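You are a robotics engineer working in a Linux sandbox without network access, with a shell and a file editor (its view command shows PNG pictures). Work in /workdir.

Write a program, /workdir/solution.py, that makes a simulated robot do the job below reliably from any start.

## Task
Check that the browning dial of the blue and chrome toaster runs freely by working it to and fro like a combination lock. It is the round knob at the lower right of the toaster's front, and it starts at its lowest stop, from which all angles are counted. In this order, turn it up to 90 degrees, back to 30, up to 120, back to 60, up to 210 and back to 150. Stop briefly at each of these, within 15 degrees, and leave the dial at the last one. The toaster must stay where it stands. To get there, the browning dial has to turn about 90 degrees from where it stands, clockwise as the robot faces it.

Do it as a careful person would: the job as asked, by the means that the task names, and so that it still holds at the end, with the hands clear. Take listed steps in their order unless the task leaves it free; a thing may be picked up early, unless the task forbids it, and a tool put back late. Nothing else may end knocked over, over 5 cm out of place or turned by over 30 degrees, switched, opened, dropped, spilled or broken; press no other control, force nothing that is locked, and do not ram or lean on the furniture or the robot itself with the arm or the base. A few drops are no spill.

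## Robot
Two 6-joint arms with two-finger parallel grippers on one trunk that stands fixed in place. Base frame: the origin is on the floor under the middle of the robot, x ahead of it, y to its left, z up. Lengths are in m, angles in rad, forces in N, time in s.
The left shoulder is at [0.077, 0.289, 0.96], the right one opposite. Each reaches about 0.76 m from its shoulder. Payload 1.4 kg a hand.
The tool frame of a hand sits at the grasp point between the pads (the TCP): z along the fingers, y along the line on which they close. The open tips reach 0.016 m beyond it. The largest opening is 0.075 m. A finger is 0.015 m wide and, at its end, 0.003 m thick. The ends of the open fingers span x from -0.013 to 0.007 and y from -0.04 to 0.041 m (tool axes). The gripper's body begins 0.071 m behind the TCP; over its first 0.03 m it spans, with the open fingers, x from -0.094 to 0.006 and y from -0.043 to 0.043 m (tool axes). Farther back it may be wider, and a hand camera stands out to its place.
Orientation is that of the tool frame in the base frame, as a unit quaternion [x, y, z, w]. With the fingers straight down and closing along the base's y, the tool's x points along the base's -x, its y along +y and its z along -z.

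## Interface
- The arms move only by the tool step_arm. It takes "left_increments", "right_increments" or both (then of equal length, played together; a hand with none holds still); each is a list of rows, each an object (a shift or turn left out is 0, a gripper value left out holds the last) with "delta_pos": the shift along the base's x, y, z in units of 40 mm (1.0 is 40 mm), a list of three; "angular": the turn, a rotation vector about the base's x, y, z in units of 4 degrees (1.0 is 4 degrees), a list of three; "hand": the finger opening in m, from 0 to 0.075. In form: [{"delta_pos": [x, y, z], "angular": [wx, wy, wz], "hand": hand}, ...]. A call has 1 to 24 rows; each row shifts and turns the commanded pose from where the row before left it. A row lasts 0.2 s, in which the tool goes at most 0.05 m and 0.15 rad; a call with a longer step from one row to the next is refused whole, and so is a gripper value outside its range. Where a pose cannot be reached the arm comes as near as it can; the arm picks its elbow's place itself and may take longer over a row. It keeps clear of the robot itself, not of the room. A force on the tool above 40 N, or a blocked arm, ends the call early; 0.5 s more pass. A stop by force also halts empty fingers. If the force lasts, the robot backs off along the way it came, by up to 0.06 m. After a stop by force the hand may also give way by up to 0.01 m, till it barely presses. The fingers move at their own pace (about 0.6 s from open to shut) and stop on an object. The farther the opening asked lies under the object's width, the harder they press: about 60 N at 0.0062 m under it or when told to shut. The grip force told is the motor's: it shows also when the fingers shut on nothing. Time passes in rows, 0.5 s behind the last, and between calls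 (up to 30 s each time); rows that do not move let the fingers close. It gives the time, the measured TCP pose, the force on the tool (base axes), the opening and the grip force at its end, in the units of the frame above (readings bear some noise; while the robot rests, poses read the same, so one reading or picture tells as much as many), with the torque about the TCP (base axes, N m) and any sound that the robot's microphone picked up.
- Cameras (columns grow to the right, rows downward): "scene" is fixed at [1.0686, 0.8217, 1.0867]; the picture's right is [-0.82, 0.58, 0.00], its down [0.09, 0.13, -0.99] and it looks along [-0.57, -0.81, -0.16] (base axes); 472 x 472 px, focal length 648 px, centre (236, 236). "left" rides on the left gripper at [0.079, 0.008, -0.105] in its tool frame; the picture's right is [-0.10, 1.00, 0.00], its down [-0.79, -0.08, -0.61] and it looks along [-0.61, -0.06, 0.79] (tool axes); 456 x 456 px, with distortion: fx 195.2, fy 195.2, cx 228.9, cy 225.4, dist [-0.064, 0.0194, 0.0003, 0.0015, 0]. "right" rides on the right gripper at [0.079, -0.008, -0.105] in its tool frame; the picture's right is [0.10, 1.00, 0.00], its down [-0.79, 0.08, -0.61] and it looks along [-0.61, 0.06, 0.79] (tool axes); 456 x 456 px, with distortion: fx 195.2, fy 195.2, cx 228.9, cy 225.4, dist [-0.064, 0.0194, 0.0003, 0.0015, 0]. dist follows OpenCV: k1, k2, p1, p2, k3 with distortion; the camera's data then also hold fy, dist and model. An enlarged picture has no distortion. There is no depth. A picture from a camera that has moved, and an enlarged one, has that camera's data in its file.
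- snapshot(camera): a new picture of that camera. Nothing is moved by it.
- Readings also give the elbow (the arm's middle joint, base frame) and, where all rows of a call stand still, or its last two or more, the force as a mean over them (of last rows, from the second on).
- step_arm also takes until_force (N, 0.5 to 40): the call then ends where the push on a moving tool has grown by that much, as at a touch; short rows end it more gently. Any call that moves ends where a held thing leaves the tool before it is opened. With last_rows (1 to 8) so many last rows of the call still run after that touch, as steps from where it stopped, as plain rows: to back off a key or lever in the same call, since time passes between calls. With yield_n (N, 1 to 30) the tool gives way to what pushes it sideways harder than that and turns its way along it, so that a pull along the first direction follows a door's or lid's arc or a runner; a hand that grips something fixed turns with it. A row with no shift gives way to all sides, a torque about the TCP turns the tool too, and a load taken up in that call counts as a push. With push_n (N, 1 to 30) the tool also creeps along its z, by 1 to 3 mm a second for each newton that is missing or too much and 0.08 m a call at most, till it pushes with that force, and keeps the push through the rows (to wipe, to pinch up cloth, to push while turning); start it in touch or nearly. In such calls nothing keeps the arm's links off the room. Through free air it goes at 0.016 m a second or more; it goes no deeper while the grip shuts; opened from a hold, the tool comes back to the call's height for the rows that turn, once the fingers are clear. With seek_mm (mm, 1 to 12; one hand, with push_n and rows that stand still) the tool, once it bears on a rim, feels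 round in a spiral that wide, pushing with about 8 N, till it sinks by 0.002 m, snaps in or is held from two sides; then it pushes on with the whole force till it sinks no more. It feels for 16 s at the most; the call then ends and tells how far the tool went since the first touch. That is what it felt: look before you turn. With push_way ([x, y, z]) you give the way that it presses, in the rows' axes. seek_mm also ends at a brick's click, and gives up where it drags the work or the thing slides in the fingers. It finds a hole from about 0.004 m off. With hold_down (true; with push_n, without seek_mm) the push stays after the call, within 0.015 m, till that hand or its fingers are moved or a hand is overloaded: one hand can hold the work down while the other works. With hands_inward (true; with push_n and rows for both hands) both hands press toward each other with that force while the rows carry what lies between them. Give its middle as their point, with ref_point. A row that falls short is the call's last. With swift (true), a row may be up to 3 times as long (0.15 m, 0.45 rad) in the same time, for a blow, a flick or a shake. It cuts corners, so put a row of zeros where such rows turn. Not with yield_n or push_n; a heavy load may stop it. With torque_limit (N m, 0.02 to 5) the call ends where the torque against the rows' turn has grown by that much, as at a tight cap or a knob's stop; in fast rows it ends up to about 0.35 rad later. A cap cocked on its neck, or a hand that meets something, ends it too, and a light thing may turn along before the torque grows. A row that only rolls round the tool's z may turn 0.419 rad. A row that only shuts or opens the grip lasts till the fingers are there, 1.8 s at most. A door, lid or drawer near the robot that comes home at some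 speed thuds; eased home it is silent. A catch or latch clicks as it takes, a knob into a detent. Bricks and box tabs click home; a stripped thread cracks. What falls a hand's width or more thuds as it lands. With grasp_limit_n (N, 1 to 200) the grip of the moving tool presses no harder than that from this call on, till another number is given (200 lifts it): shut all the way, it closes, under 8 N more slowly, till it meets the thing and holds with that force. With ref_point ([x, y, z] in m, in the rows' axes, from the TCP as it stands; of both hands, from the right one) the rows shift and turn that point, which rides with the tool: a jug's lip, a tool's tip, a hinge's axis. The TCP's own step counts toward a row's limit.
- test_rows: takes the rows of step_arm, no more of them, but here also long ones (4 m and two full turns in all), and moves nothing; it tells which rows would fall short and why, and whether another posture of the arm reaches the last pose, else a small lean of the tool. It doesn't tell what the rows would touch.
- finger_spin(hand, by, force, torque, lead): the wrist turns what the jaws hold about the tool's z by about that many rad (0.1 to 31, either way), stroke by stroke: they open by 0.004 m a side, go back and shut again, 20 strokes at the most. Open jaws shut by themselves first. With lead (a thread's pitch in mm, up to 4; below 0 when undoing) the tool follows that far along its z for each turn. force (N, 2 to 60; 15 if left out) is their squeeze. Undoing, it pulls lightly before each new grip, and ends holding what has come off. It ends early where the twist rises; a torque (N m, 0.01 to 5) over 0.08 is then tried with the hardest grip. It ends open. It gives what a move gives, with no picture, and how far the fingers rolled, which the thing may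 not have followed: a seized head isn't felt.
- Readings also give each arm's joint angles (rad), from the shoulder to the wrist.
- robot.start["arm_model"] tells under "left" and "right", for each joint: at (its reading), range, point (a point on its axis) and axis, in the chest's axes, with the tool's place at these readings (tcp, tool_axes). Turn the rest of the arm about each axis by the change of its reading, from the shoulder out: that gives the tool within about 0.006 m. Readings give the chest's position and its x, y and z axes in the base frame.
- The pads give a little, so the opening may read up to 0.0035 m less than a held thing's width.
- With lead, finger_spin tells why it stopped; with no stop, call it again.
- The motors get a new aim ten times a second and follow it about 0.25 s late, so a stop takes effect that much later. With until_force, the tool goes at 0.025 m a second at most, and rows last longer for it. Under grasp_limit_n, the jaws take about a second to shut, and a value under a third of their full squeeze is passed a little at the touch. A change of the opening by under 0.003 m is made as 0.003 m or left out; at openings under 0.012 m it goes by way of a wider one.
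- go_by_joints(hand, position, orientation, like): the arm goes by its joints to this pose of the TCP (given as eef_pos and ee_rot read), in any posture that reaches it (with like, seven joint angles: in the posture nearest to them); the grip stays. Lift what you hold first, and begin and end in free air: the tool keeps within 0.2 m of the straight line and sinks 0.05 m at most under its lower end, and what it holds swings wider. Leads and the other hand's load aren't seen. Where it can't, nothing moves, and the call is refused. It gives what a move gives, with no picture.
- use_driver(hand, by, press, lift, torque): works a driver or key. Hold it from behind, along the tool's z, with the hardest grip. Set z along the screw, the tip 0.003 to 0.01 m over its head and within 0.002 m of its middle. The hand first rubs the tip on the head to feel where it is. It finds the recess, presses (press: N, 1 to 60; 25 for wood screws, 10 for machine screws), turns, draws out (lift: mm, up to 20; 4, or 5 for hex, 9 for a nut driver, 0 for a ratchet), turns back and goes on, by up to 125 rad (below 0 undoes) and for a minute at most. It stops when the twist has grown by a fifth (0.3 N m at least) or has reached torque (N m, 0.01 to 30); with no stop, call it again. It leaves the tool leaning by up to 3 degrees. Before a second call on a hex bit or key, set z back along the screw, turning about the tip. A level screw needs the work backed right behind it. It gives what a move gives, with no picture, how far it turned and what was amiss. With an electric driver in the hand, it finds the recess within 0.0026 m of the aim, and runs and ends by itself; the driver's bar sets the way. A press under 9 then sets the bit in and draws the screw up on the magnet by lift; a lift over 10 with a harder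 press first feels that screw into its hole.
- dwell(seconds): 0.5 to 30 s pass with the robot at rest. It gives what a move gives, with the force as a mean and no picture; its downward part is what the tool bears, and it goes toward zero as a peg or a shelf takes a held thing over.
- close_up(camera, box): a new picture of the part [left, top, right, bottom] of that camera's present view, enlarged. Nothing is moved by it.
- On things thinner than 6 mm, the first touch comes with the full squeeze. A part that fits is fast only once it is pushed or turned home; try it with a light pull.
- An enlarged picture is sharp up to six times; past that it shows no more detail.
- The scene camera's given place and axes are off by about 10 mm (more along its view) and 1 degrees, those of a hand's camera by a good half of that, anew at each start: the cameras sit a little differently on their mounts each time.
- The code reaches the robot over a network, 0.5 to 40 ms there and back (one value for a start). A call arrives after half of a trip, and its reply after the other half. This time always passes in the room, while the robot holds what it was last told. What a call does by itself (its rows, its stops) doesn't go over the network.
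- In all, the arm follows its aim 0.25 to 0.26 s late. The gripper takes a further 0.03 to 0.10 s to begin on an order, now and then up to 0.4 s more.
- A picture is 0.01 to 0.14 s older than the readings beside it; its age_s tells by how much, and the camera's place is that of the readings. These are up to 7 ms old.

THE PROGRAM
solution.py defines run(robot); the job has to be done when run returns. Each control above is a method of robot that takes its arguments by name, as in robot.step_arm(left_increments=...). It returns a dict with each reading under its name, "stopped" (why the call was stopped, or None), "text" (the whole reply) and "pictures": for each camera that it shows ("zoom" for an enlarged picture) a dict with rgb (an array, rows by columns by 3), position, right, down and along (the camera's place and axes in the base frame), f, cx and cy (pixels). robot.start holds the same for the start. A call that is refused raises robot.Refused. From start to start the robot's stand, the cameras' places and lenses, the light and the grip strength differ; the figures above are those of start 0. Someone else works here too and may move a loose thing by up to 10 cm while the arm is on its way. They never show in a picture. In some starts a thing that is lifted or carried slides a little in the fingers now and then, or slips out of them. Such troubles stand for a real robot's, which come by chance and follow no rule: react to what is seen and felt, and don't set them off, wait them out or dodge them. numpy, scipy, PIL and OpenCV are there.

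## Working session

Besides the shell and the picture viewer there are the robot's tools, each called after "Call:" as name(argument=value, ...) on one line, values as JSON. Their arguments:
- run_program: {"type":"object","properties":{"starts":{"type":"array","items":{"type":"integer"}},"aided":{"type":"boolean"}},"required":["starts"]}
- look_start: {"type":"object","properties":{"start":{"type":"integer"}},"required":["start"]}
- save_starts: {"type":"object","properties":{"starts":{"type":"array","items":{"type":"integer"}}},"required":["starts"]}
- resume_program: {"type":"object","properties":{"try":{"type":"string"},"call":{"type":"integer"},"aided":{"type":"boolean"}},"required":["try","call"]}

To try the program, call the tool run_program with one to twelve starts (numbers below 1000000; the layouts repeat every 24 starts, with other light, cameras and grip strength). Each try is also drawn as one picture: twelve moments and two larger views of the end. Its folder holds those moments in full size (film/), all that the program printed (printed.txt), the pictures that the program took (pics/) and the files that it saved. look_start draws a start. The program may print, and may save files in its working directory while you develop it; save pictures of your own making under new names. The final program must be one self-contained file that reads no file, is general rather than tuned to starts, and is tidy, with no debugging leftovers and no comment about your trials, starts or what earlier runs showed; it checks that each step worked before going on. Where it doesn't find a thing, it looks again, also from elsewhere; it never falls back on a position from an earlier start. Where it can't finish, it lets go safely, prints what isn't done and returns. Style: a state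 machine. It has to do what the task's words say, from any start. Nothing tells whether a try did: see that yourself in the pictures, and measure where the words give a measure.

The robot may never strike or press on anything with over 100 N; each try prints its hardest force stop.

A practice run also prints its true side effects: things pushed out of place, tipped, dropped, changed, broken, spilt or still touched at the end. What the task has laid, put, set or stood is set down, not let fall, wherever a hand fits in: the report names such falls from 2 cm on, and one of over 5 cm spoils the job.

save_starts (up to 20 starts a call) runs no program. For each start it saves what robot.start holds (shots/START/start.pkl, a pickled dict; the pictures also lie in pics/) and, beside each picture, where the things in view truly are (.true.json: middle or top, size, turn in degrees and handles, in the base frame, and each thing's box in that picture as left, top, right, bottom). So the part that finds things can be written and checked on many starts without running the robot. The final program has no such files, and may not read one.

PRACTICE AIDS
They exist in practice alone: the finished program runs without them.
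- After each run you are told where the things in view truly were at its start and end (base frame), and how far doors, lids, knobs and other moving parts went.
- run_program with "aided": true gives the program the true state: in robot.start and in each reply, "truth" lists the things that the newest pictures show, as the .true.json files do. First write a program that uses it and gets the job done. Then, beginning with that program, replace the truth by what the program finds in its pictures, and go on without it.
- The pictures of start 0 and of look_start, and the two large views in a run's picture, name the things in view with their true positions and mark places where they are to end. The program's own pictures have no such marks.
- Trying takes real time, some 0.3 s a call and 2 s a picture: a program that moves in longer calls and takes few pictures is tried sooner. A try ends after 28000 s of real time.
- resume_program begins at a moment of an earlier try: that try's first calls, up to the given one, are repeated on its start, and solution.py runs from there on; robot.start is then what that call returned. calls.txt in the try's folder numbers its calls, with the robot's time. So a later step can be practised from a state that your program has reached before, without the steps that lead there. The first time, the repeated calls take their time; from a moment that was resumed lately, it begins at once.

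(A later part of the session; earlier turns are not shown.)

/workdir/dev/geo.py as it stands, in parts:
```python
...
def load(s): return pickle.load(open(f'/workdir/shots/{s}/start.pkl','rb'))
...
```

View /workdir/dev/top.png

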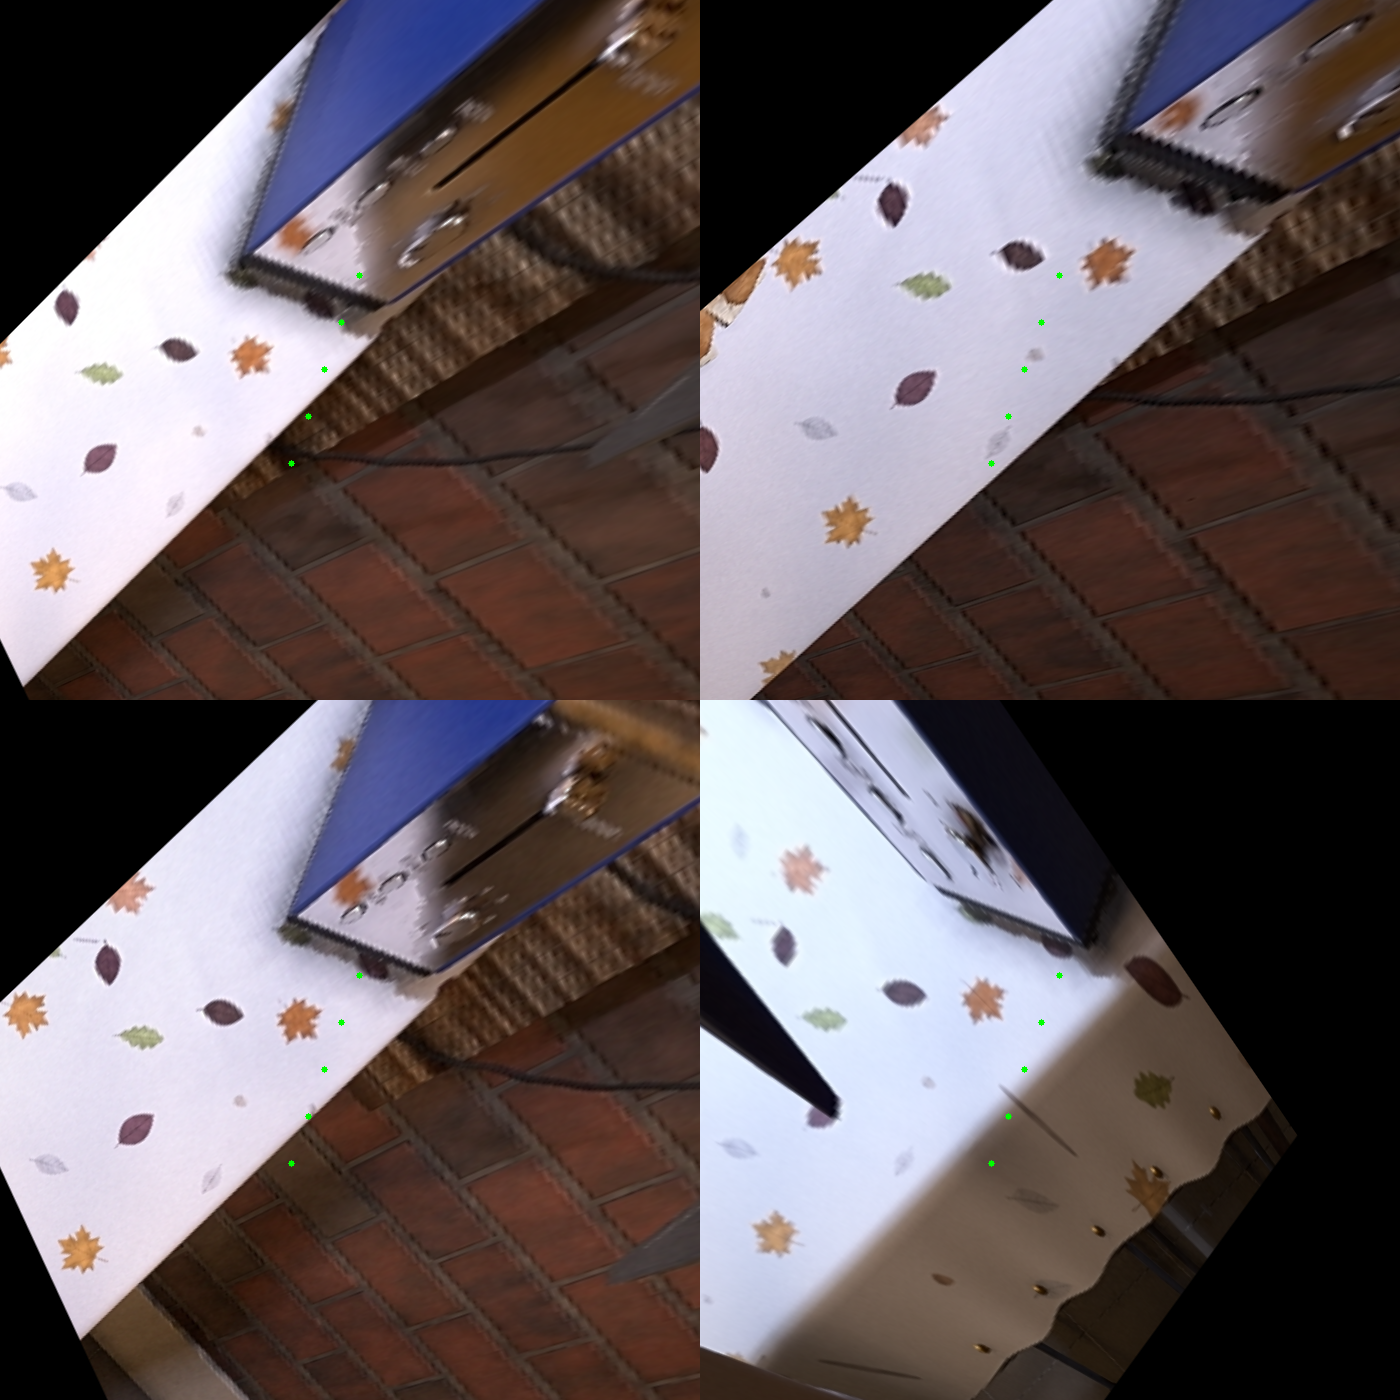

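View /workdir/dev/crop.png

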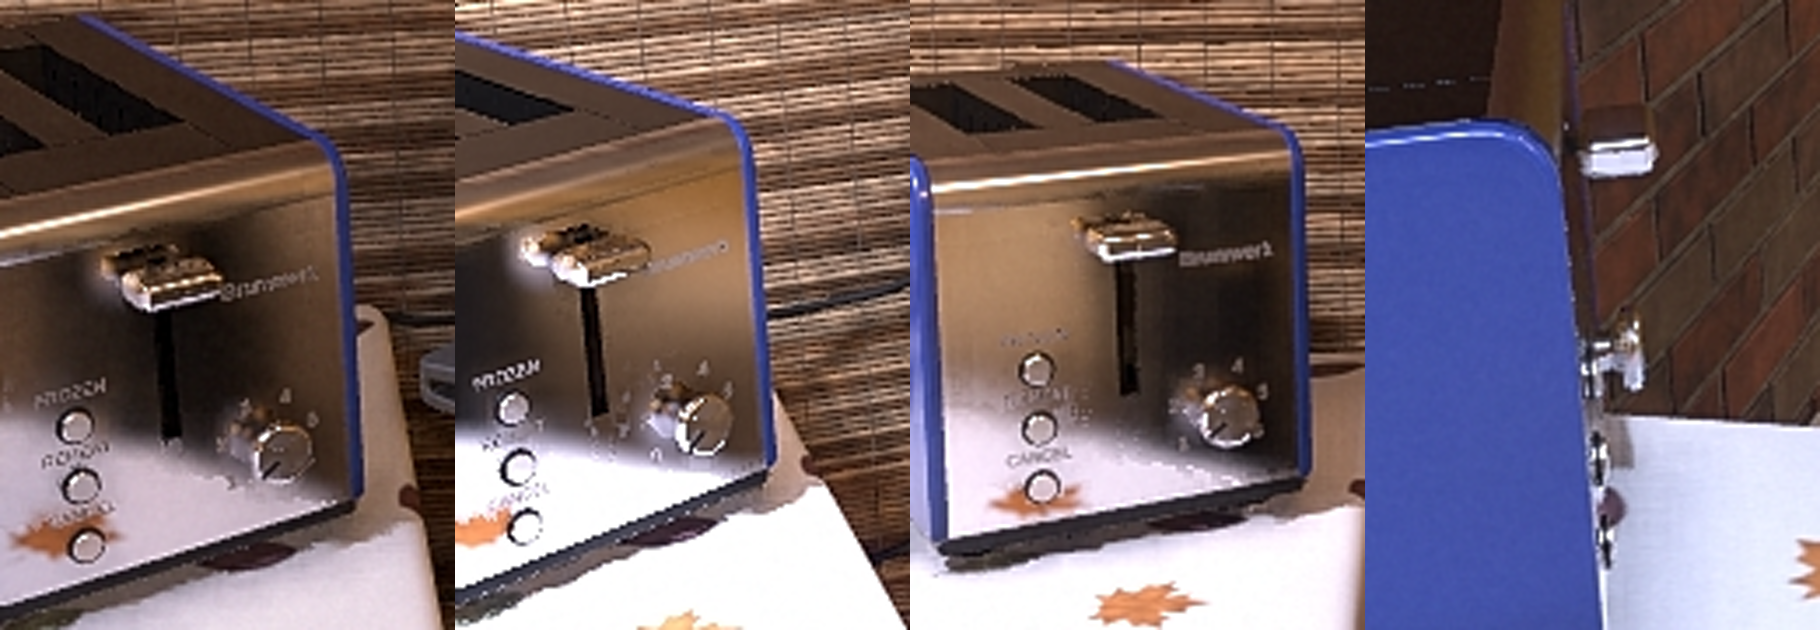

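```bash
cd /workdir && cat > dev/kin.py <<'E'
import numpy as np,pickle
from scipy.spatial.transform import Rotation as Rot
from scipy.optimize import least_squares
d=pickle.load(open('/workdir/shots/0/start.pkl','rb'))
M=d['arm_model'];CH=np.array([0,0,0.96])
def fk(h,q,links=False):
    m=M[h];R=np.eye(3);t=np.zeros(3);pts=[]
    for i in range(7):
        a=np.array(m['axis'][i]);p=np.array(m['point'][i])
        pts.append(R@p+t+CH)
        if not a.any(): continue
        Ri=Rot.from_rotvec(a/np.linalg.norm(a)*(q[i]-m['at'][i])).as_matrix()
        t=t+R@(p-Ri@p);R=R@Ri
    T=R@np.array(m['tool_axes']).T
    if links: return R@np.array(m['tcp'])+t+CH,T,pts
    return R@np.array(m['tcp'])+t+CH,T
IDX=[0,1,3,4,5,6]
def ik(h,p,R,q0=None):
    m=M[h];q=np.array(m['at'] if q0 is None else q0,float);rg=np.array(m['range'])[IDX]
    def f(x):
        qq=q.copy();qq[IDX]=x;pp,RR=fk(h,qq)
        return np.r_[pp-p,0.2*Rot.from_matrix(RR@R.T).as_rotvec()]
    s=least_squares(f,np.clip(q[IDX],rg[:,0]+1e-4,rg[:,1]-1e-4),bounds=(rg[:,0],rg[:,1]))
    q[IDX]=s.x;return q,np.linalg.norm(s.fun)
def grip(a,theta,tilt=0):
    a=np.array(a,float);a/=np.linalg.norm(a)
    x=np.array([0,0,-1.]);R0=np.c_[x,np.cross(a,x),a]
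    return R0@Rot.from_euler('z',theta,degrees=True).as_matrix()@Rot.from_euler('y',tilt,degrees=True).as_matrix()
E
python3 -c "
import sys;sys.path.insert(0,'dev')
from kin import *
np.set_printoptions(precision=2,suppress=True)
a=np.array([.94,-.34,0])
for h in ('left','right'):
  for c in ((0.69,-0.044,0.809),(0.76,0.027,0.809)):
   for tilt in (0,15):
    print(h,c,tilt)
    q=None
    for th in range(-135,136,30):
        q,e=ik(h,np.array(c),grip(a,th,tilt),q)
        p,R,pts=fk(h,q,True)
        print('  ',th,q[IDX],round(e,4),'wrist z',pts[4][2].round(3),pts[5][2].round(3),pts[6][2].round(3))
"
```

```text
left (0.69, -0.044, 0.809) 0
   -135 [ 0.48  1.64  0.89 -0.99  1.71  2.06] 0.0588 wrist z 0.778 0.821 0.783
   -105 [ 0.47  1.55  0.98 -0.96  1.69  1.83] 0.0 wrist z 0.798 0.837 0.798
   -75 [ 0.47  1.47  1.05 -0.96  1.69  1.31] 0.0 wrist z 0.82 0.86 0.82
   -45 [ 0.49  1.41  1.09 -0.93  1.71  0.79] 0.0 wrist z 0.84 0.88 0.84
   -15 [ 0.53  1.39  1.09 -0.91  1.75  0.26] 0.0 wrist z 0.852 0.891 0.852
   15 [ 0.57  1.41  1.05 -0.88  1.79 -0.26] 0.0 wrist z 0.851 0.891 0.851
   45 [ 0.6   1.47  0.97 -0.87  1.82 -0.79] 0.0 wrist z 0.84 0.88 0.84
   75 [ 0.62  1.55  0.88 -0.86  1.84 -1.31] 0.0 wrist z 0.82 0.86 0.82
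   105 [ 0.62  1.64  0.79 -0.85  1.84 -1.83] 0.0 wrist z 0.798 0.837 0.798
   135 [ 0.62  1.6   0.83 -0.78  1.86 -2.06] 0.0571 wrist z 0.807 0.84 0.798
left (0.69, -0.044, 0.809) 15
   -135 [ 0.43  1.84  0.54 -0.97  1.48  2.06] 0.0596 wrist z 0.752 0.803 0.769
   -105 [ 0.39  1.69  0.75 -0.93  1.37  1.84] 0.0 wrist z 0.782 0.826 0.789
   -75 [ 0.39  1.48  0.96 -0.8   1.37  1.3 ] 0.0 wrist z 0.836 0.871 0.829
   -45 [ 0.43  1.34  1.04 -0.63  1.47  0.78] 0.0 wrist z 0.883 0.908 0.863
   -15 [ 0.5   1.3   1.02 -0.49  1.65  0.29] 0.0 wrist z 0.91 0.93 0.883
   15 [ 0.58  1.34  0.92 -0.43  1.86 -0.19] 0.0 wrist z 0.911 0.93 0.883
   45 [ 0.64  1.47  0.76 -0.45  2.04 -0.71] 0.0 wrist z 0.885 0.908 0.863
   75 [ 0.68  1.71  0.46 -0.51  2.15 -1.27] 0.0 wrist z 0.837 0.871 0.829
   105 [ 0.67  1.91  0.24 -0.63  2.12 -1.85] 0.0104 wrist z 0.789 0.833 0.795
   135 [ 0.66  1.91  0.24 -0.6   2.08 -2.06] 0.0666 wrist z 0.786 0.827 0.788
left (0.76, 0.027, 0.809) 0
   -135 [ 0.31  1.9   0.24 -0.55  1.53  2.06] 0.0594 wrist z 0.793 0.831 0.791
   -105 [ 0.31  1.89  0.24 -0.56  1.53  1.83] 0.0011 wrist z 0.798 0.838 0.798
   -75 [ 0.31  1.7   0.53 -0.67  1.53  1.31] 0.0 wrist z 0.82 0.86 0.82
   -45 [ 0.33  1.61  0.65 -0.69  1.55  0.79] 0.0 wrist z 0.84 0.88 0.84
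   -15 [ 0.36  1.56  0.7  -0.69  1.58  0.26] 0.0 wrist z 0.852 0.891 0.852
   15 [ 0.4   1.57  0.69 -0.69  1.62 -0.26] 0.0 wrist z 0.851 0.891 0.851
   45 [ 0.43  1.63  0.61 -0.67  1.66 -0.79] 0.0 wrist z 0.84 0.88 0.84
   75 [ 0.45  1.74  0.45 -0.62  1.67 -1.31] 0.0 wrist z 0.82 0.86 0.82
   105 [ 0.45  1.89  0.24 -0.55  1.67 -1.83] 0.0034 wrist z 0.8 0.839 0.799
   135 [ 0.45  1.89  0.24 -0.52  1.68 -2.06] 0.0591 wrist z 0.798 0.835 0.794
left (0.76, 0.027, 0.809) 15
   -135 [ 0.27  1.92  0.24 -0.65  1.33  2.06] 0.0675 wrist z 0.783 0.826 0.789
   -105 [ 0.25  1.89  0.24 -0.59  1.26  1.83] 0.0212 wrist z 0.797 0.839 0.8
   -75 [ 0.25  1.81  0.24 -0.4   1.24  1.29] 0.0089 wrist z 0.84 0.874 0.832
   -45 [ 0.28  1.72  0.24 -0.2   1.32  0.75] 0.0001 wrist z 0.884 0.908 0.863
   -15 [ 0.34  1.55  0.48 -0.2   1.5   0.25] 0.0 wrist z 0.91 0.93 0.883
   15 [ 0.41  1.58  0.42 -0.18  1.7  -0.24] 0.0 wrist z 0.91 0.93 0.883
   45 [ 0.48  1.72  0.24 -0.2   1.88 -0.74] 0.0035 wrist z 0.884 0.908 0.863
   75 [ 0.51  1.8   0.24 -0.39  1.95 -1.28] 0.0131 wrist z 0.841 0.875 0.833
   105 [ 0.5   1.89  0.24 -0.58  1.93 -1.83] 0.0249 wrist z 0.8 0.841 0.802
   135 [ 0.49  1.91  0.24 -0.62  1.87 -2.06] 0.0691 wrist z 0.787 0.829 0.791
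right (0.69, -0.044, 0.809) 0
   -135 [ 0.63  1.84  0.24 -0.26  2.54 -2.06] 0.034 wrist z 0.824 0.844 0.801
   -105 [ 0.62  1.87  0.24 -0.51  2.5  -1.8 ] 0.0128 wrist z 0.807 0.844 0.803
   -75 [ 0.62  1.83  0.24 -0.49  2.52 -1.29] 0.0081 wrist z 0.825 0.863 0.824
   -45 [ 0.61  1.91  0.03 -0.37  2.53 -0.79] 0.0005 wrist z 0.84 0.879 0.84
   -15 [ 0.6   1.9   0.03 -0.39  2.56 -0.29] 0.015 wrist z 0.844 0.886 0.847
   15 [ 0.59  1.92  0.03 -0.46  2.59  0.18] 0.0299 wrist z 0.834 0.879 0.841
   45 [ 0.58  1.97  0.03 -0.59  2.59  0.65] 0.0401 wrist z 0.807 0.857 0.821
   75 [ 0.56  2.03  0.03 -0.69  2.57  1.16] 0.0415 wrist z 0.778 0.831 0.796
   105 [ 0.55  2.06  0.03 -0.66  2.54  1.74] 0.0345 wrist z 0.766 0.815 0.779
   135 [ 0.56  2.06  0.16 -0.91  2.52  2.06] 0.0374 wrist z 0.736 0.792 0.76
right (0.69, -0.044, 0.809) 15
   -135 [ 0.64  1.85  0.24 -0.32  2.68 -2.06] 0.0656 wrist z 0.819 0.843 0.801
   -105 [ 0.64  1.86  0.24 -0.5   2.67 -1.8 ] 0.0466 wrist z 0.812 0.849 0.81
   -75 [ 0.63  1.78  0.24 -0.25  2.68 -1.12] 0.0365 wrist z 0.855 0.88 0.838
   -45 [ 0.62  1.7   0.24 -0.01  2.63 -0.47] 0.0193 wrist z 0.896 0.907 0.864
   -15 [0.58 1.74 0.03 0.25 2.53 0.11] 0.0026 wrist z 0.925 0.927 0.883
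   15 [0.55 1.72 0.03 0.29 2.43 0.6 ] 0.0316 wrist z 0.933 0.934 0.888
   45 [0.52 1.77 0.03 0.14 2.36 1.02] 0.0605 wrist z 0.907 0.916 0.87
   75 [ 0.49  2.04  0.03 -0.61  2.26  1.27] 0.0675 wrist z 0.777 0.824 0.788
   105 [ 0.48  2.06  0.18 -0.92  2.19  1.71] 0.0456 wrist z 0.731 0.787 0.756
   135 [ 0.49  1.87  0.64 -1.26  2.23  2.06] 0.0227 wrist z 0.718 0.779 0.75
right (0.76, 0.027, 0.809) 0
   -135 [ 0.63  1.79  0.24 -0.21  2.33 -2.06] 0.0901 wrist z 0.847 0.866 0.821
   -105 [ 0.62  1.81  0.24 -0.36  2.3  -1.74] 0.087 wrist z 0.838 0.869 0.826
   -75 [ 0.62  1.78  0.24 -0.37  2.3  -1.22] 0.0836 wrist z 0.852 0.885 0.844
   -45 [ 0.61  1.76  0.24 -0.39  2.33 -0.71] 0.0743 wrist z 0.862 0.898 0.858
   -15 [ 0.6   1.75  0.24 -0.39  2.36 -0.2 ] 0.0613 wrist z 0.867 0.904 0.864
   15 [ 0.58  1.76  0.24 -0.4   2.39  0.31] 0.0477 wrist z 0.864 0.901 0.861
   45 [ 0.57  1.78  0.24 -0.41  2.4   0.83] 0.0373 wrist z 0.853 0.89 0.85
   75 [ 0.56  1.81  0.24 -0.43  2.41  1.35] 0.0337 wrist z 0.837 0.873 0.832
   105 [ 0.56  1.84  0.24 -0.43  2.4   1.88] 0.0381 wrist z 0.822 0.855 0.814
   135 [ 0.56  1.91  0.24 -0.67  2.39  2.06] 0.0713 wrist z 0.786 0.832 0.795
right (0.76, 0.027, 0.809) 15
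   -135 [ 0.64  1.81  0.24 -0.27  2.47 -2.06] 0.1233 wrist z 0.84 0.863 0.82
   -105 [ 0.64  1.81  0.24 -0.38  2.46 -1.75] 0.1188 wrist z 0.838 0.87 0.828
   -75 [ 0.64  1.75  0.24 -0.25  2.46 -1.12] 0.1116 wrist z 0.868 0.895 0.852
   -45 [ 0.62  1.7   0.24 -0.14  2.43 -0.53] 0.0947 wrist z 0.893 0.915 0.871
   -15 [ 0.59  1.67  0.24 -0.07  2.36  0.01] 0.071 wrist z 0.908 0.926 0.882
   15 [ 0.56  1.67  0.24 -0.07  2.28  0.5 ] 0.0446 wrist z 0.907 0.925 0.88
   45 [ 0.53  1.72  0.24 -0.17  2.21  0.95] 0.0222 wrist z 0.885 0.908 0.864
   75 [ 0.51  1.8   0.24 -0.38  2.15  1.37] 0.0142 wrist z 0.843 0.875 0.833
   105 [ 0.51  1.88  0.24 -0.57  2.14  1.8 ] 0.0266 wrist z 0.802 0.843 0.804
   135 [ 0.52  1.95  0.24 -0.77  2.18  2.06] 0.0614 wrist z 0.77 0.82 0.786
```

```bash
cd /workdir && cat > dev/lib.py <<'E'
import numpy as np, pickle
from scipy.spatial.transform import Rotation as Rot
np.set_printoptions(precision=4,suppress=True,linewidth=160)
def grip(a,theta,tilt=0):
    a=np.array(a,float);a/=np.linalg.norm(a)
    x=np.array([0,0,-1.]);R0=np.c_[x,np.cross(a,x),a]
    return R0@Rot.from_euler('z',theta,degrees=True).as_matrix()@Rot.from_euler('y',tilt,degrees=True).as_matrix()
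class Arm:
    def __init__(s,robot,h):
        s.r=robot;s.h=h;s.last=robot.start;s.p,s.R=s.pose();s.log=[]
    def pose(s,r=None):
        r=r or s.last
        return np.array(r[s.h+'_eef_pos']),Rot.from_quat(r[s.h+'_ee_rot']).as_matrix()
    def rows(s,p,R,hand=None,step=0.03,ang=0.12):
        dp=p-s.p;dr=Rot.from_matrix(R@s.R.T).as_rotvec()
        n=int(max(1,np.ceil(np.linalg.norm(dp)/step),np.ceil(np.linalg.norm(dr)/ang)))
        row={'delta_pos':list(dp/n/0.04),'angular':list(np.degrees(dr)/n/4)}
        if hand is not None: row['hand']=hand
        return [dict(row) for _ in range(n)]
    def go(s,p,R,hand=None,step=0.03,ang=0.12,**kw):
        rows=s.rows(p,R,hand,step,ang)
        while rows:
            s.last=s.r.step_arm(**{s.h+'_increments':rows[:24]},**kw);rows=rows[24:]
            if s.last['stopped']: print('STOP',s.last['stopped']);break
        s.p,s.R=p,R
        s.show();return s.last
    def show(s):
        pp,RR=s.pose()
        print('t',s.last['clock'],'err mm',((pp-s.p)*1000).round(1),'deg',np.degrees(Rot.from_matrix(RR@s.R.T).as_rotvec()).round(1),'F',s.last[s.h+'_ft_force'],'T',s.last[s.h+'_wrist_torque'],'w',s.last[s.h+'_width'],'q',s.last[s.h+'_joint angles'])
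E
cat dev/lib.py > solution.py; cat >> solution.py <<'E'
def run(robot):
    t=[x for x in robot.start['truth'] if 'dial' in x['name']][0]
    print(robot.start['truth'])
    c=np.array(t['centre']);a=np.array(t['axis']);up=np.array([0,0,1.]);rt=np.cross(a,up)
    L=Arm(robot,'left');log=[]
    cam=np.array([0.079,0.008,-0.105])
    def look(name,box=None):
        r=robot.snapshot(camera='left');log.append((name,r));p=r['pictures']['left']
        d=c-np.array(p['position']);z=d@p['along'];u=p['cx']+p['f']*(d@p['right'])/z;v=p['cy']+p['f']*(d@p['down'])/z
        print(name,u,v,z,r.get('truth'))
        h=max(40,min(120,0.14/z*195))
        r=robot.close_up(camera='left',box=[int(u-h),int(v-h),int(u+h),int(v+h)]);log.append((name+'z',r))
        print({k:v for k,v in r['pictures']['zoom'].items() if k!='rgb'},r['pictures']['zoom']['rgb'].shape)
        r=robot.close_up(camera='left',box=[int(u-38),int(v-38),int(u+38),int(v+38)]);log.append((name+'zz',r))
    for name,dist,hgt,tilt in (('far',0.40,0.15,40),('mid',0.28,0.08,38),('near',0.2,0.03,35),('axis',0.2,0.0,30)):
        R=grip(a,0,tilt);cp=c-a*dist+up*hgt-rt*0.03*(name!='axis')
        r=L.go(cp-R@cam,R);print(r['text'],list(r['pictures']))
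        look(name)
    for name,dist,th in (('r0',0.12,-60),('r1',0.06,-60),('r2',0.06,-100)):
        L.go(c-a*dist+up*0.005,grip(a,th,0));look(name)
        r=robot.close_up(camera='scene',box=[40,220,260,440]);log.append((name+'s',r))
    pickle.dump(log,open('log.pkl','wb'))
E
```

```text
(no output)
```

Call:
run_program(starts=[0], aided=true)

```text
start 0: the program ran to its end; ended at 12 s after 31 calls; force stops 0; side effects: none; picture: runs/003_start0/film.png
truly, at the start (base frame, m): browning dial middle [0.69, -0.044, 0.809], turned to 0.0 degrees (shut 0.0, open 250.0); frozen button middle [0.722, 0.023, 0.837], slid to -0.0 (shut 0.0, open 0.002); peanut butter dollop middle [0.576, 0.406, 0.768]
truly, at the end (base frame, m): browning dial middle [0.69, -0.044, 0.809], turned to 0.0 degrees (shut 0.0, open 250.0); frozen button middle [0.722, 0.023, 0.837], slid to -0.0 (shut 0.0, open 0.002); reheat button middle [0.722, 0.023, 0.813], slid to -0.0 (shut 0.0, open 0.002); cancel button middle [0.722, 0.023, 0.789], slid to -0.0 (shut 0.0, open 0.002); toaster lever middle [0.812, -0.048, 0.865], slid to -0.0 (shut 0.0, open 0.06); toaster middle [0.834, -0.056, 0.841], turned -110.0 degrees; pepper shaker cap middle [0.944, 0.192, 0.864], turned -135.0 degrees; pepper shaker middle [0.944, 0.192, 0.826], turned -135.0 degrees; peanut butter dollop middle [0.629, 0.369, 0.769]; topped cracker middle [0.63, 0.369, 0.762], turned -123.0 degrees; cruet stand middle [0.987, 0.193, 0.828], turned -135.0 degrees; pine cone middle [0.981, 0.191, 0.943], turned -115.0 degrees; painted pumpkin middle [1.032, 0.088, 0.983], turned -135.0 degrees; toaster cord middle [0.818, -0.384, 0.767]; salt shaker cap middle [0.986, 0.235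, 0.864], turned -135.0 degrees; salt shaker middle [0.986, 0.235, 0.826], turned -135.0 degrees
truly, parts that move: browning dial turns from 0 (shut) to 250 (open) degrees: 0 at the start, 0 to 0 on the way, 0 at the end; frozen button slides from 0 (shut) to 2 (open) mm: -0 at the start, -0 to -0 on the way, -0 at the end; toaster lever slides from 0 (shut) to 60 (open) mm: -0 at the start, -0 to -0 on the way, -0 at the end; reheat button slides from 0 (shut) to 2 (open) mm: -0 at the start, -0 to -0 on the way, -0 at the end; cancel button slides from 0 (shut) to 2 (open) mm: -0 at the start, -0 to -0 on the way, -0 at the end; grind button slides from 0 (shut) to 2 (open) mm: -0 at the start, -0 to -0 on the way, -0 at the end
ut_open': [0.0, 0.002]}, {'name': 'reheat button', 'centre': [0.722, 0.023, 0.813], 'handles': [[0.72, 0.024, 0.813]], 'moves': 'slides', 'axis': [0.94, -0.34, 0.0], 'now': -0.0, 'shut_open': [0.0, 0.002]}, {'name': 'cancel button', 'centre': [0.722, 0.023, 0.789], 'handles': [[0.72, 0.024, 0.789]], 'moves': 'slides', 'axis': [0.94, -0.34, 0.0], 'now': -0.0, 'shut_open': [0.0, 0.002]}, {'name': 'toaster lever', 'centre': [0.812, -0.048, 0.865], 'handles': [[0.697, -0.006, 0.893]], 'moves': 'slides', 'axis': [0.0, 0.0, -1.0], 'now': -0.0, 'shut_open': [0.0, 0.06]}, {'name': 'toaster', 'centre': [0.834, -0.056, 0.841], 'size': [0.174, 0.264, 0.162], 'yaw': -110.0, 'tilt': 0, 'foot_top_z': [0.76, 0.922]}, {'name': 'pepper shaker cap', 'centre': [0.944, 0.192, 0.864], 'size': [0.041, 0.041, 0.054], 'yaw': -135.0, 'tilt': 0, 'foot_top_z': [0.837, 0.891]}, {'name': 'pepper shaker', 'centre': [0.944, 0.192, 0.826], 'size': [0.054, 0.054, 0.118], 'yaw': -135.0, 'tilt': 0, 'foot_top_z': [0.767, 0.885]}, {'name': 'peanut butter dollop', 'centre': [0.629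, 0.369, 0.769], 'corners': [[0.648, 0.366, 0.768], [0.629, 0.386, 0.77], [0.611, 0.363, 0.769], [0.619, 0.353, 0.768]], 'top_z': 0.776}, {'name': 'topped cracker', 'centre': [0.63, 0.369, 0.762], 'size': [0.053, 0.053, 0.004], 'yaw': -123.0, 'tilt': 0, 'foot_top_z': [0.76, 0.764]}, {'name': 'cruet stand', 'centre': [0.987, 0.193, 0.828], 'size': [0.153, 0.151, 0.137], 'yaw': -135.0, 'tilt': 0, 'foot_top_z': [0.76, 0.897]}, {'name': 'pine cone', 'centre': [0.981, 0.191, 0.943], 'size': [0.08, 0.08, 0.093], 'yaw': -115.0, 'tilt': 0, 'foot_top_z': [0.897, 0.99]}, {'name': 'painted pumpkin', 'centre': [1.032, 0.088, 0.983], 'size': [0.107, 0.107, 0.079], 'yaw': -135.0, 'tilt': 0, 'foot_top_z': [0.943, 1.023]}, {'name': 'toaster cord', 'centre': [0.818, -0.384, 0.767], 'corners': [[0.695, -0.568, 0.883], [0.953, -0.158, 0.773], [0.944, -0.15, 0.78], [0.695, -0.568, 0.883]], 'top_z': 0.89}, {'name': 'salt shaker cap', 'centre': [0.986, 0.235, 0.864], 'size': [0.041, 0.041, 0.054], 'yaw': -135.0, 'tilt': 0, 'foot_top_z': [0.837, 0.891]}, {'name': 'salt shaker', 'centre': [0.986, 0.235, 0.826], 'size': [0.054, 0.054, 0.118], 'yaw': -135.0, 'tilt': 0, 'foot_top_z': [0.767, 0.885]}]
{'position': array([ 0.5159, -0.0618,  0.8436]), 'right': array([ 0.0608, -0.0843, -0.9946]), 'down': array([-0.3253,  0.9403, -0.0997]), 'along': array([0.9437, 0.3296, 0.0297]), 'f': 353.2, 'cx': 132.7, 'cy': 309.5, 'age_s': 0.041} (456, 456, 3)
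```

```bash
cd /workdir && ls -R runs/003_start0 | head -70; cut -c1-420 runs/003_start0/printed.txt; cat runs/003_start0/calls.txt | cut -c1-200 | head -8
```

```text
runs/003_start0:
calls.txt
film
film.png
log.pkl
pics
printed.txt
solution.py

runs/003_start0/film:
00_0s.png
01_0s.png
02_5s.png
03_5s.png
04_5s.png
05_5s.png
06_12s.png
07_12s.png
08_12s.png
09_12s.png
10_12s.png
11_12s.png

runs/003_start0/pics:
000_left.json
000_left.png
000_right.json
000_right.png
000_scene.json
000_scene.png
002_left.json
002_left.png
003_zoom.json
003_zoom.png
004_zoom.json
004_zoom.png
006_left.json
006_left.png
007_zoom.json
007_zoom.png
008_zoom.json
008_zoom.png
011_left.json
011_left.png
012_zoom.json
012_zoom.png
013_zoom.json
013_zoom.png
015_left.json
015_left.png
016_zoom.json
016_zoom.png
017_zoom.json
017_zoom.png
019_left.json
019_left.png
020_zoom.json
020_zoom.png
021_zoom.json
021_zoom.png
022_zoom.json
022_zoom.png
024_left.json
024_left.png
025_zoom.json
025_zoom.png
026_zoom.json
026_zoom.png
027_zoom.json
027_zoom.png
[{'name': 'browning dial', 'centre': [0.69, -0.044, 0.809], 'handles': [[0.688, -0.043, 0.809]], 'moves': 'turns', 'axis': [0.94, -0.34, 0.0], 'pivot': [0.697, -0.047, 0.809], 'now': 0.0, 'shut_open': [0.0, 250.0]}, {'name': 'frozen button', 'centre': [0.722, 0.023, 0.837], 'handles': [[0.72, 0.024, 0.837]], 'moves': 'slides', 'axis': [0.94, -0.34, 0.0], 'now': -0.0, 'shut_open': [0.0, 0.002]}, {'name': 'peanut butte
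t 2.2 err mm [ 1.6 -1.4  0.3] deg [-0.3  0.4  0.2] F [3.3, -4.3, 1.7] T [0.01, 0.1, 0.05] w 0.075 q [0.595, 0.152, 0.0, 1.976, 0.162, 1.758, 0.171]
clock: 2.2
left_eef_pos: [0.4465, 0.0666, 0.9523]
left_ee_rot: [0.154, 0.894, -0.075, 0.414]
left_ft_force: [3.3, -4.3, 1.7]
left_wrist_torque: [0.01, 0.1, 0.05]
left_width: 0.075
left_grasp_force: 0.0
left_joint angles: [0.595, 0.152, 0.0, 1.976, 0.162, 1.758, 0.171]
left_elbow: [0.1102, 0.266, 1.2211]
right_eef_pos: [0.3094, -0.1224, 0.9732]
right_ee_rot: [-0.001, 1.0, 0.004, -0.001]
right_ft_force: [-0.8, 0.4, 0.5]
right_wrist_torque: [0.03, -0.03, 0.03]
right_width: 0.075
right_grasp_force: 0.0
right_joint angles: [0.541, 0.271, 0.0, 1.546, 1.325, 1.564, 0.539]
right_elbow: [0.1369, -0.253, 1.2142]
left joints allow a turn about the tool's z of: [2.269, -1.92]
chest position: [-0.0002, 0.0, 0.9599]
chest axes: [[1.0, 0.0, 0.0], [0.0, 1.0, 0.0], [0.0, 0.0, 1.0]] []
far 222.09302588302648 162.06980296473415 0.40537261 [{'name': 'browning dial', 'centre': [0.69, -0.044, 0.809], 'handles': [[0.688, -0.043, 0.809]], 'moves': 'turns', 'axis': [0.94, -0.34, 0.0], 'pivot': [0.697, -0.047, 0.809], 'now': 0.0, 'shut_open': [0.0, 250.0]}, {'name': 'frozen button', 'centre': [0.722, 0.023, 0.837], 'handles': [[0.72, 0.024, 0.837]], 'moves': 'slides', 'axis': [0.94, -0.34, 0.0], 'now': -0.
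{'position': array([0.3253, 0.1174, 0.9598]), 'right': array([0.3943, 0.9166, 0.0663]), 'down': array([ 0.0166, -0.0791,  0.9967]), 'along': array([ 0.9189, -0.3919, -0.0464]), 'f': 636.6, 'cx': 253.9, 'cy': 444.1, 'age_s': 0.017} (456, 456, 3)
t 3.8 err mm [-1.5 -0.8  2.2] deg [0.2 0.1 0.1] F [-8.2, 5.4, 1.0] T [-0.03, -0.04, 0.06] w 0.075 q [0.539, 0.63, 0.0, 1.593, 0.021, 1.724, 0.119]
clock: 3.8
left_eef_pos: [0.5563, 0.0264, 0.8888]
left_ee_rot: [0.155, 0.886, -0.074, 0.431]
left_ft_force: [-8.2, 5.4, 1.0]
left_wrist_torque: [-0.03, -0.04, 0.06]
left_width: 0.075
left_grasp_force: 0.1
left_joint angles: [0.539, 0.63, 0.0, 1.593, 0.021, 1.724, 0.119]
left_elbow: [0.2109, 0.2101, 1.1729]
right_eef_pos: [0.3095, -0.1224, 0.9732]
right_ee_rot: [-0.001, 1.0, 0.004, -0.001]
right_ft_force: [-0.9, 0.3, -0.2]
right_wrist_torque: [0.03, -0.05, -0.02]
right_width: 0.075
right_grasp_force: 0.0
right_joint angles: [0.541, 0.271, 0.0, 1.546, 1.325, 1.564, 0.539]
right_elbow: [0.1369, -0.253, 1.2142]
left joints allow a turn about the tool's z of: [2.094, -1.92]
chest position: [-0.0002, 0.0, 0.9599]
chest axes: [[1.0, 0.0, 0.0], [0.0, 1.0, 0.0], [0.0, 0.0, 1.0]] []
mid 216.64942333162185 170.82416898193773 0.28271707999999995 [{'name': 'browning dial', 'centre': [0.69, -0.044, 0.809], 'handles': [[0.688, -0.043, 0.809]], 'moves': 'turns', 'axis': [0.94, -0.34, 0.0], 'pivot': [0.697, -0.047, 0.809], 'now': 0.0, 'shut_open': [0.0, 250.0]}, {'name': 'frozen button', 'centre': [0.722, 0.023, 0.837], 'handles': [[0.72, 0.024, 0.837]], 'moves': 'slides', 'axis': [0.94, -0.34, 0.0], '
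{'position': array([0.4351, 0.0776, 0.8912]), 'right': array([0.3927, 0.9163, 0.0782]), 'down': array([-0.0248, -0.0745,  0.9969]), 'along': array([ 0.9193, -0.3933, -0.0065]), 'f': 440.8, 'cx': 258.6, 'cy': 359.3, 'age_s': 0.037} (456, 456, 3)
t 5.2 err mm [-0.4 -1.8  6.7] deg [-0.3 -0.5  0.2] F [-0.6, -0.4, 0.1] T [0.1, 0.08, 0.06] w 0.075 q [0.513, 0.974, 0.0, 1.187, 0.017, 1.709, 0.098]
clock: 5.2
left_eef_pos: [0.6326, -0.0018, 0.8502]
left_ee_rot: [0.151, 0.872, -0.081, 0.459]
left_ft_force: [-0.6, -0.4, 0.1]
left_wrist_torque: [0.1, 0.08, 0.06]
left_width: 0.075
left_grasp_force: 0.0
left_joint angles: [0.513, 0.974, 0.0, 1.187, 0.017, 1.709, 0.098]
left_elbow: [0.2679, 0.183, 1.109]
right_eef_pos: [0.3095, -0.1225, 0.9732]
right_ee_rot: [-0.001, 1.0, 0.004, -0.001]
right_ft_force: [0.0, -0.8, -0.7]
right_wrist_torque: [0.03, 0.01, 0.02]
right_width: 0.075
right_grasp_force: 0.0
right_joint angles: [0.541, 0.271, 0.0, 1.546, 1.325, 1.564, 0.539]
right_elbow: [0.1369, -0.253, 1.2142]
left joints allow a turn about the tool's z of: [2.094, -1.92]
chest position: [-0.0002, 0.0, 0.9599]
chest axes: [[1.0, 0.0, 0.0], [0.0, 1.0, 0.0], [0.0, 0.0, 1.0]] []
near 210.22372466004046 181.32911987837076 0.19843905 [{'name': 'browning dial', 'centre': [0.69, -0.044, 0.809], 'handles': [[0.688, -0.043, 0.809]], 'moves': 'turns', 'axis': [0.94, -0.34, 0.0], 'pivot': [0.697, -0.047, 0.809], 'now': 0.0, 'shut_open': [0.0, 250.0]}, {'name': 'frozen button', 'centre': [0.722, 0.023, 0.837], 'handles': [[0.72, 0.024, 0.837]], 'moves': 'slides', 'axis': [0.94, -0.34, 0.0], 'now': -0
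{'position': array([0.5115, 0.0492, 0.8435]), 'right': array([0.388 , 0.9185, 0.0764]), 'down': array([-0.0828, -0.0477,  0.9954]), 'along': array([ 0.9179, -0.3926,  0.0575]), 'f': 352.1, 'cx': 265.6, 'cy': 313.9, 'age_s': 0.024} (456, 456, 3)
t 6.2 err mm [ 2.5  2.2 10.7] deg [-0.5 -0.5 -0.2] F [4.5, -2.3, 0.3] T [0.01, 0.11, -0.1] w 0.075 q [0.562, 0.99, 0.0, 1.283, -0.18, 1.754, 0.11]
clock: 6.2
left_eef_pos: [0.6244, -0.0257, 0.8356]
left_ee_rot: [0.149, 0.85, -0.09, 0.497]
left_ft_force: [4.5, -2.3, 0.3]
left_wrist_torque: [0.01, 0.11, -0.1]
left_width: 0.075
left_grasp_force: 0.1
left_joint angles: [0.562, 0.99, 0.0, 1.283, -0.18, 1.754, 0.11]
left_elbow: [0.2631, 0.1722, 1.1051]
right_eef_pos: [0.3095, -0.1224, 0.9733]
right_ee_rot: [-0.001, 1.0, 0.004, -0.001]
right_ft_force: [-0.1, 0.4, 0.6]
right_wrist_torque: [0.01, 0.01, 0.04]
right_width: 0.075
right_grasp_force: 0.1
right_joint angles: [0.541, 0.271, 0.0, 1.546, 1.325, 1.564, 0.539]
right_elbow: [0.1369, -0.253, 1.2142]
left joints allow a turn about the tool's z of: [2.094, -1.92]
chest position: [-0.0002, 0.0, 0.9599]
chest axes: [[1.0, 0.0, 0.0], [0.0, 1.0, 0.0], [0.0, 0.0, 1.0]] []
axis 235.90829712904514 187.13371267822947 0.19444750000000002 [{'name': 'browning dial', 'centre': [0.69, -0.044, 0.809], 'handles': [[0.688, -0.043, 0.809]], 'moves': 'turns', 'axis': [0.94, -0.34, 0.0], 'pivot': [0.697, -0.047, 0.809], 'now': 0.0, 'shut_open': [0.0, 250.0]}, {'name': 'frozen button', 'centre': [0.722, 0.023, 0.837], 'handles': [[0.72, 0.024, 0.837]], 'moves': 'slides', 'axis': [0.94, -0.34, 0.0], 
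{'position': array([0.5044, 0.0255, 0.8179]), 'right': array([0.3854, 0.9193, 0.079 ]), 'down': array([-0.1635, -0.0163,  0.9864]), 'along': array([ 0.9082, -0.3931,  0.1441]), 'f': 353.0, 'cx': 217.2, 'cy': 302.6, 'age_s': 0.022} (456, 456, 3)
t 8.8 err mm [ 2.2 -2.5  9.5] deg [-0.1 -0.8 -0.4] F [0.5, -0.2, 1.7] T [0.09, 0.01, -0.02] w 0.075 q [0.513, 1.124, 0.0, 1.85, -1.415, 1.73, 1.04]
r0 241.73936100232666 155.85560221064105 0.21965212999999997 [{'name': 'browning dial', 'centre': [0.69, -0.044, 0.809], 'handles': [[0.688, -0.043, 0.809]], 'moves': 'turns', 'axis': [0.94, -0.34, 0.0], 'pivot': [0.697, -0.047, 0.809], 'now': 0.0, 'shut_open': [0.0, 250.0]}, {'name': 'reheat button', 'centre': [0.722, 0.023, 0.813], 'handles': [[0.72, 0.024, 0.813]], 'moves': 'slides', 'axis': [0.94, -0.34, 0.0], 'n
{'position': array([ 0.4592, -0.0305,  0.7755]), 'right': array([ 0.2122,  0.5454, -0.8109]), 'down': array([-0.3573,  0.8156,  0.4551]), 'along': array([0.9096, 0.1931, 0.3679]), 'f': 351.6, 'cx': 206.1, 'cy': 363.3, 'age_s': 0.04} (456, 456, 3)
t 9.8 err mm [-2.2 -0.8  9.6] deg [-0.2 -1.  -0.2] F [-7.1, 2.4, 5.7] T [-0.01, -0.13, 0.09] w 0.075 q [0.496, 1.227, 0.0, 1.546, -1.22, 1.717, 1.04]
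r1 244.65381927697388 175.6637131152565 0.17556988000000004 [{'name': 'browning dial', 'centre': [0.69, -0.044, 0.809], 'handles': [[0.688, -0.043, 0.809]], 'moves': 'turns', 'axis': [0.94, -0.34, 0.0], 'pivot': [0.697, -0.047, 0.809], 'now': 0.0, 'shut_open': [0.0, 250.0]}, {'name': 'reheat button', 'centre': [0.722, 0.023, 0.813], 'handles': [[0.72, 0.024, 0.813]], 'moves': 'slides', 'axis': [0.94, -0.34, 0.0], 'no
{'position': array([ 0.5115, -0.0501,  0.7754]), 'right': array([ 0.2134,  0.5449, -0.8109]), 'down': array([-0.3635,  0.8147,  0.4517]), 'along': array([0.9068, 0.1984, 0.3719]), 'f': 352.4, 'cx': 200.0, 'cy': 325.2, 'age_s': 0.048} (456, 456, 3)
t 11.6 err mm [ 6.8  4.6 33.5] deg [-0.7 -4.8  1.5] F [-5.7, 3.3, 7.9] T [0.66, 0.31, 0.14] w 0.0747 q [0.476, 1.311, 0.0, 1.466, -1.292, 1.724, 1.716]
r2 279.08044585400165 183.33595359702463 0.1691374299999999 [{'name': 'browning dial', 'centre': [0.69, -0.044, 0.809], 'handles': [[0.688, -0.043, 0.809]], 'moves': 'turns', 'axis': [0.94, -0.34, 0.0], 'pivot': [0.697, -0.047, 0.809], 'now': 0.0, 'shut_open': [0.0, 250.0]}, {'name': 'frozen button', 'centre': [0.722, 0.023, 0.837], 'handles': [[0.72, 0.024, 0.837]], 'moves': 'slides', 'axis': [0.94, -0.34, 0.0], 'no
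{'position': array([ 0.5159, -0.0618,  0.8436]), 'right': array([ 0.0608, -0.0843, -0.9946]), 'down': array([-0.3253,  0.9403, -0.0997]), 'along': array([0.9437, 0.3296, 0.0297]), 'f': 353.2, 'cx': 132.7, 'cy': 309.5, 'age_s': 0.041} (456, 456, 3)
1 2.2 s step_arm
2 2.2 s snapshot
3 2.2 s close_up
4 2.2 s close_up
5 3.8 s step_arm
6 3.8 s snapshot
7 3.8 s close_up
8 3.8 s close_up
```

View /workdir/runs/003_start0/film.png

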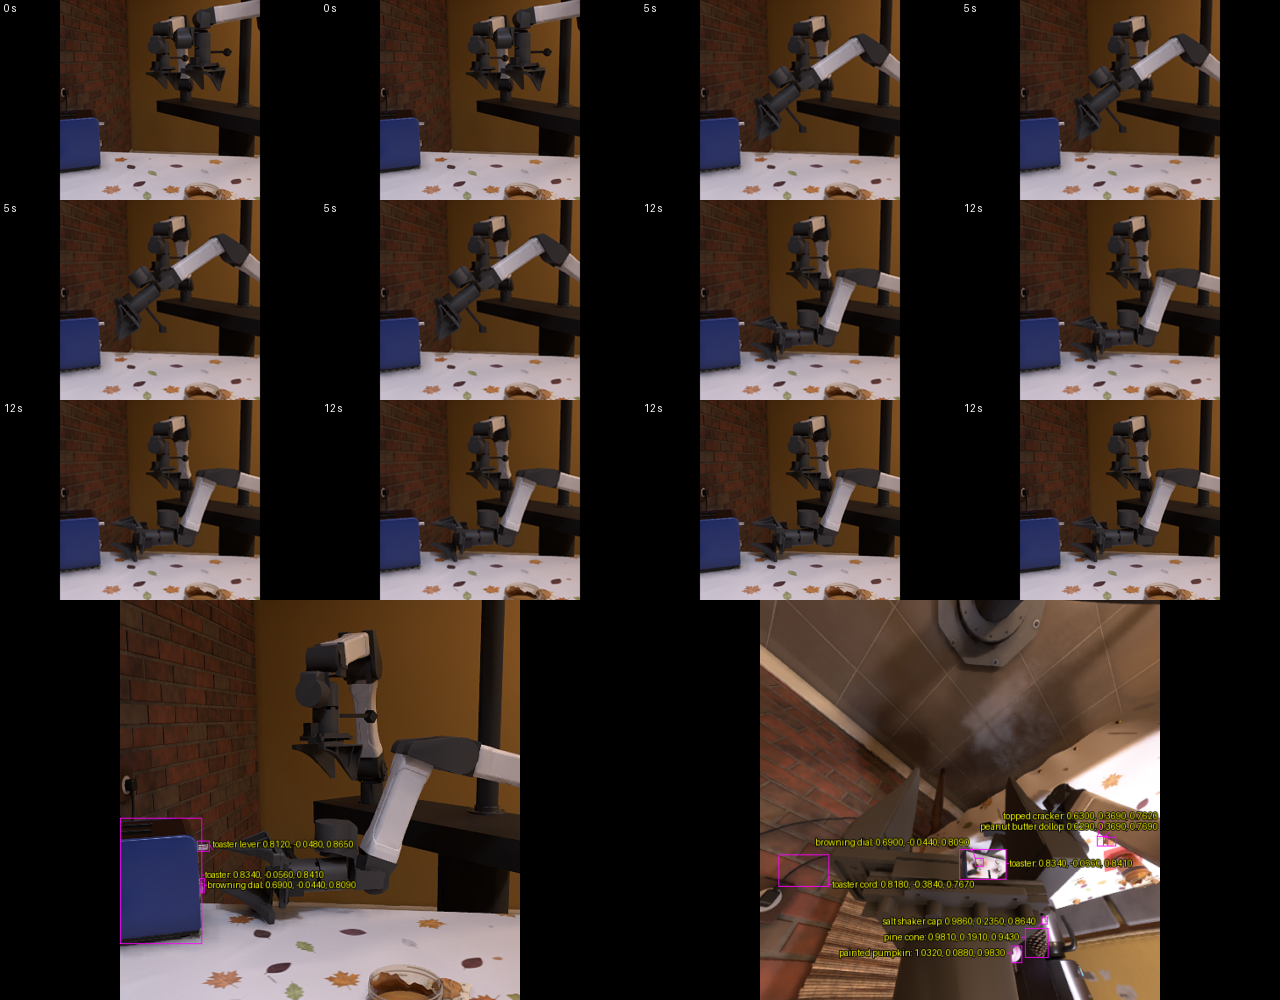

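```bash
cd /workdir && cat > dev/sheet.py <<'E'
import cv2,numpy as np,sys
def sheet(files,out,cols=3,size=456):
    ims=[]
    for f in files:
        im=cv2.imread(f) if isinstance(f,str) else f
        s=size/max(im.shape[:2]);im=cv2.resize(im,None,fx=s,fy=s,interpolation=cv2.INTER_CUBIC if s>1 else cv2.INTER_AREA)
        c=np.zeros((size,size,3),'u1');c[:im.shape[0],:im.shape[1]]=im[:size,:size]
        if isinstance(f,str): cv2.putText(c,f.split('/')[-1],(3,14),0,0.45,(0,255,0),1)
        ims.append(c)
    while len(ims)%cols: ims.append(np.zeros((size,size,3),'u1'))
    cv2.imwrite(out,np.vstack([np.hstack(ims[i:i+cols]) for i in range(0,len(ims),cols)]))
if __name__=='__main__': sheet(sys.argv[4:],sys.argv[1],int(sys.argv[2]),int(sys.argv[3]))
E
cd runs/003_start0/pics; python3 /workdir/dev/sheet.py /workdir/dev/a.png 3 456 00[2-8]*.png 01[1-7]*.png; python3 /workdir/dev/sheet.py /workdir/dev/b.png 4 456 019*.png 02*.png 03*.png
```

```text
(no output)
```

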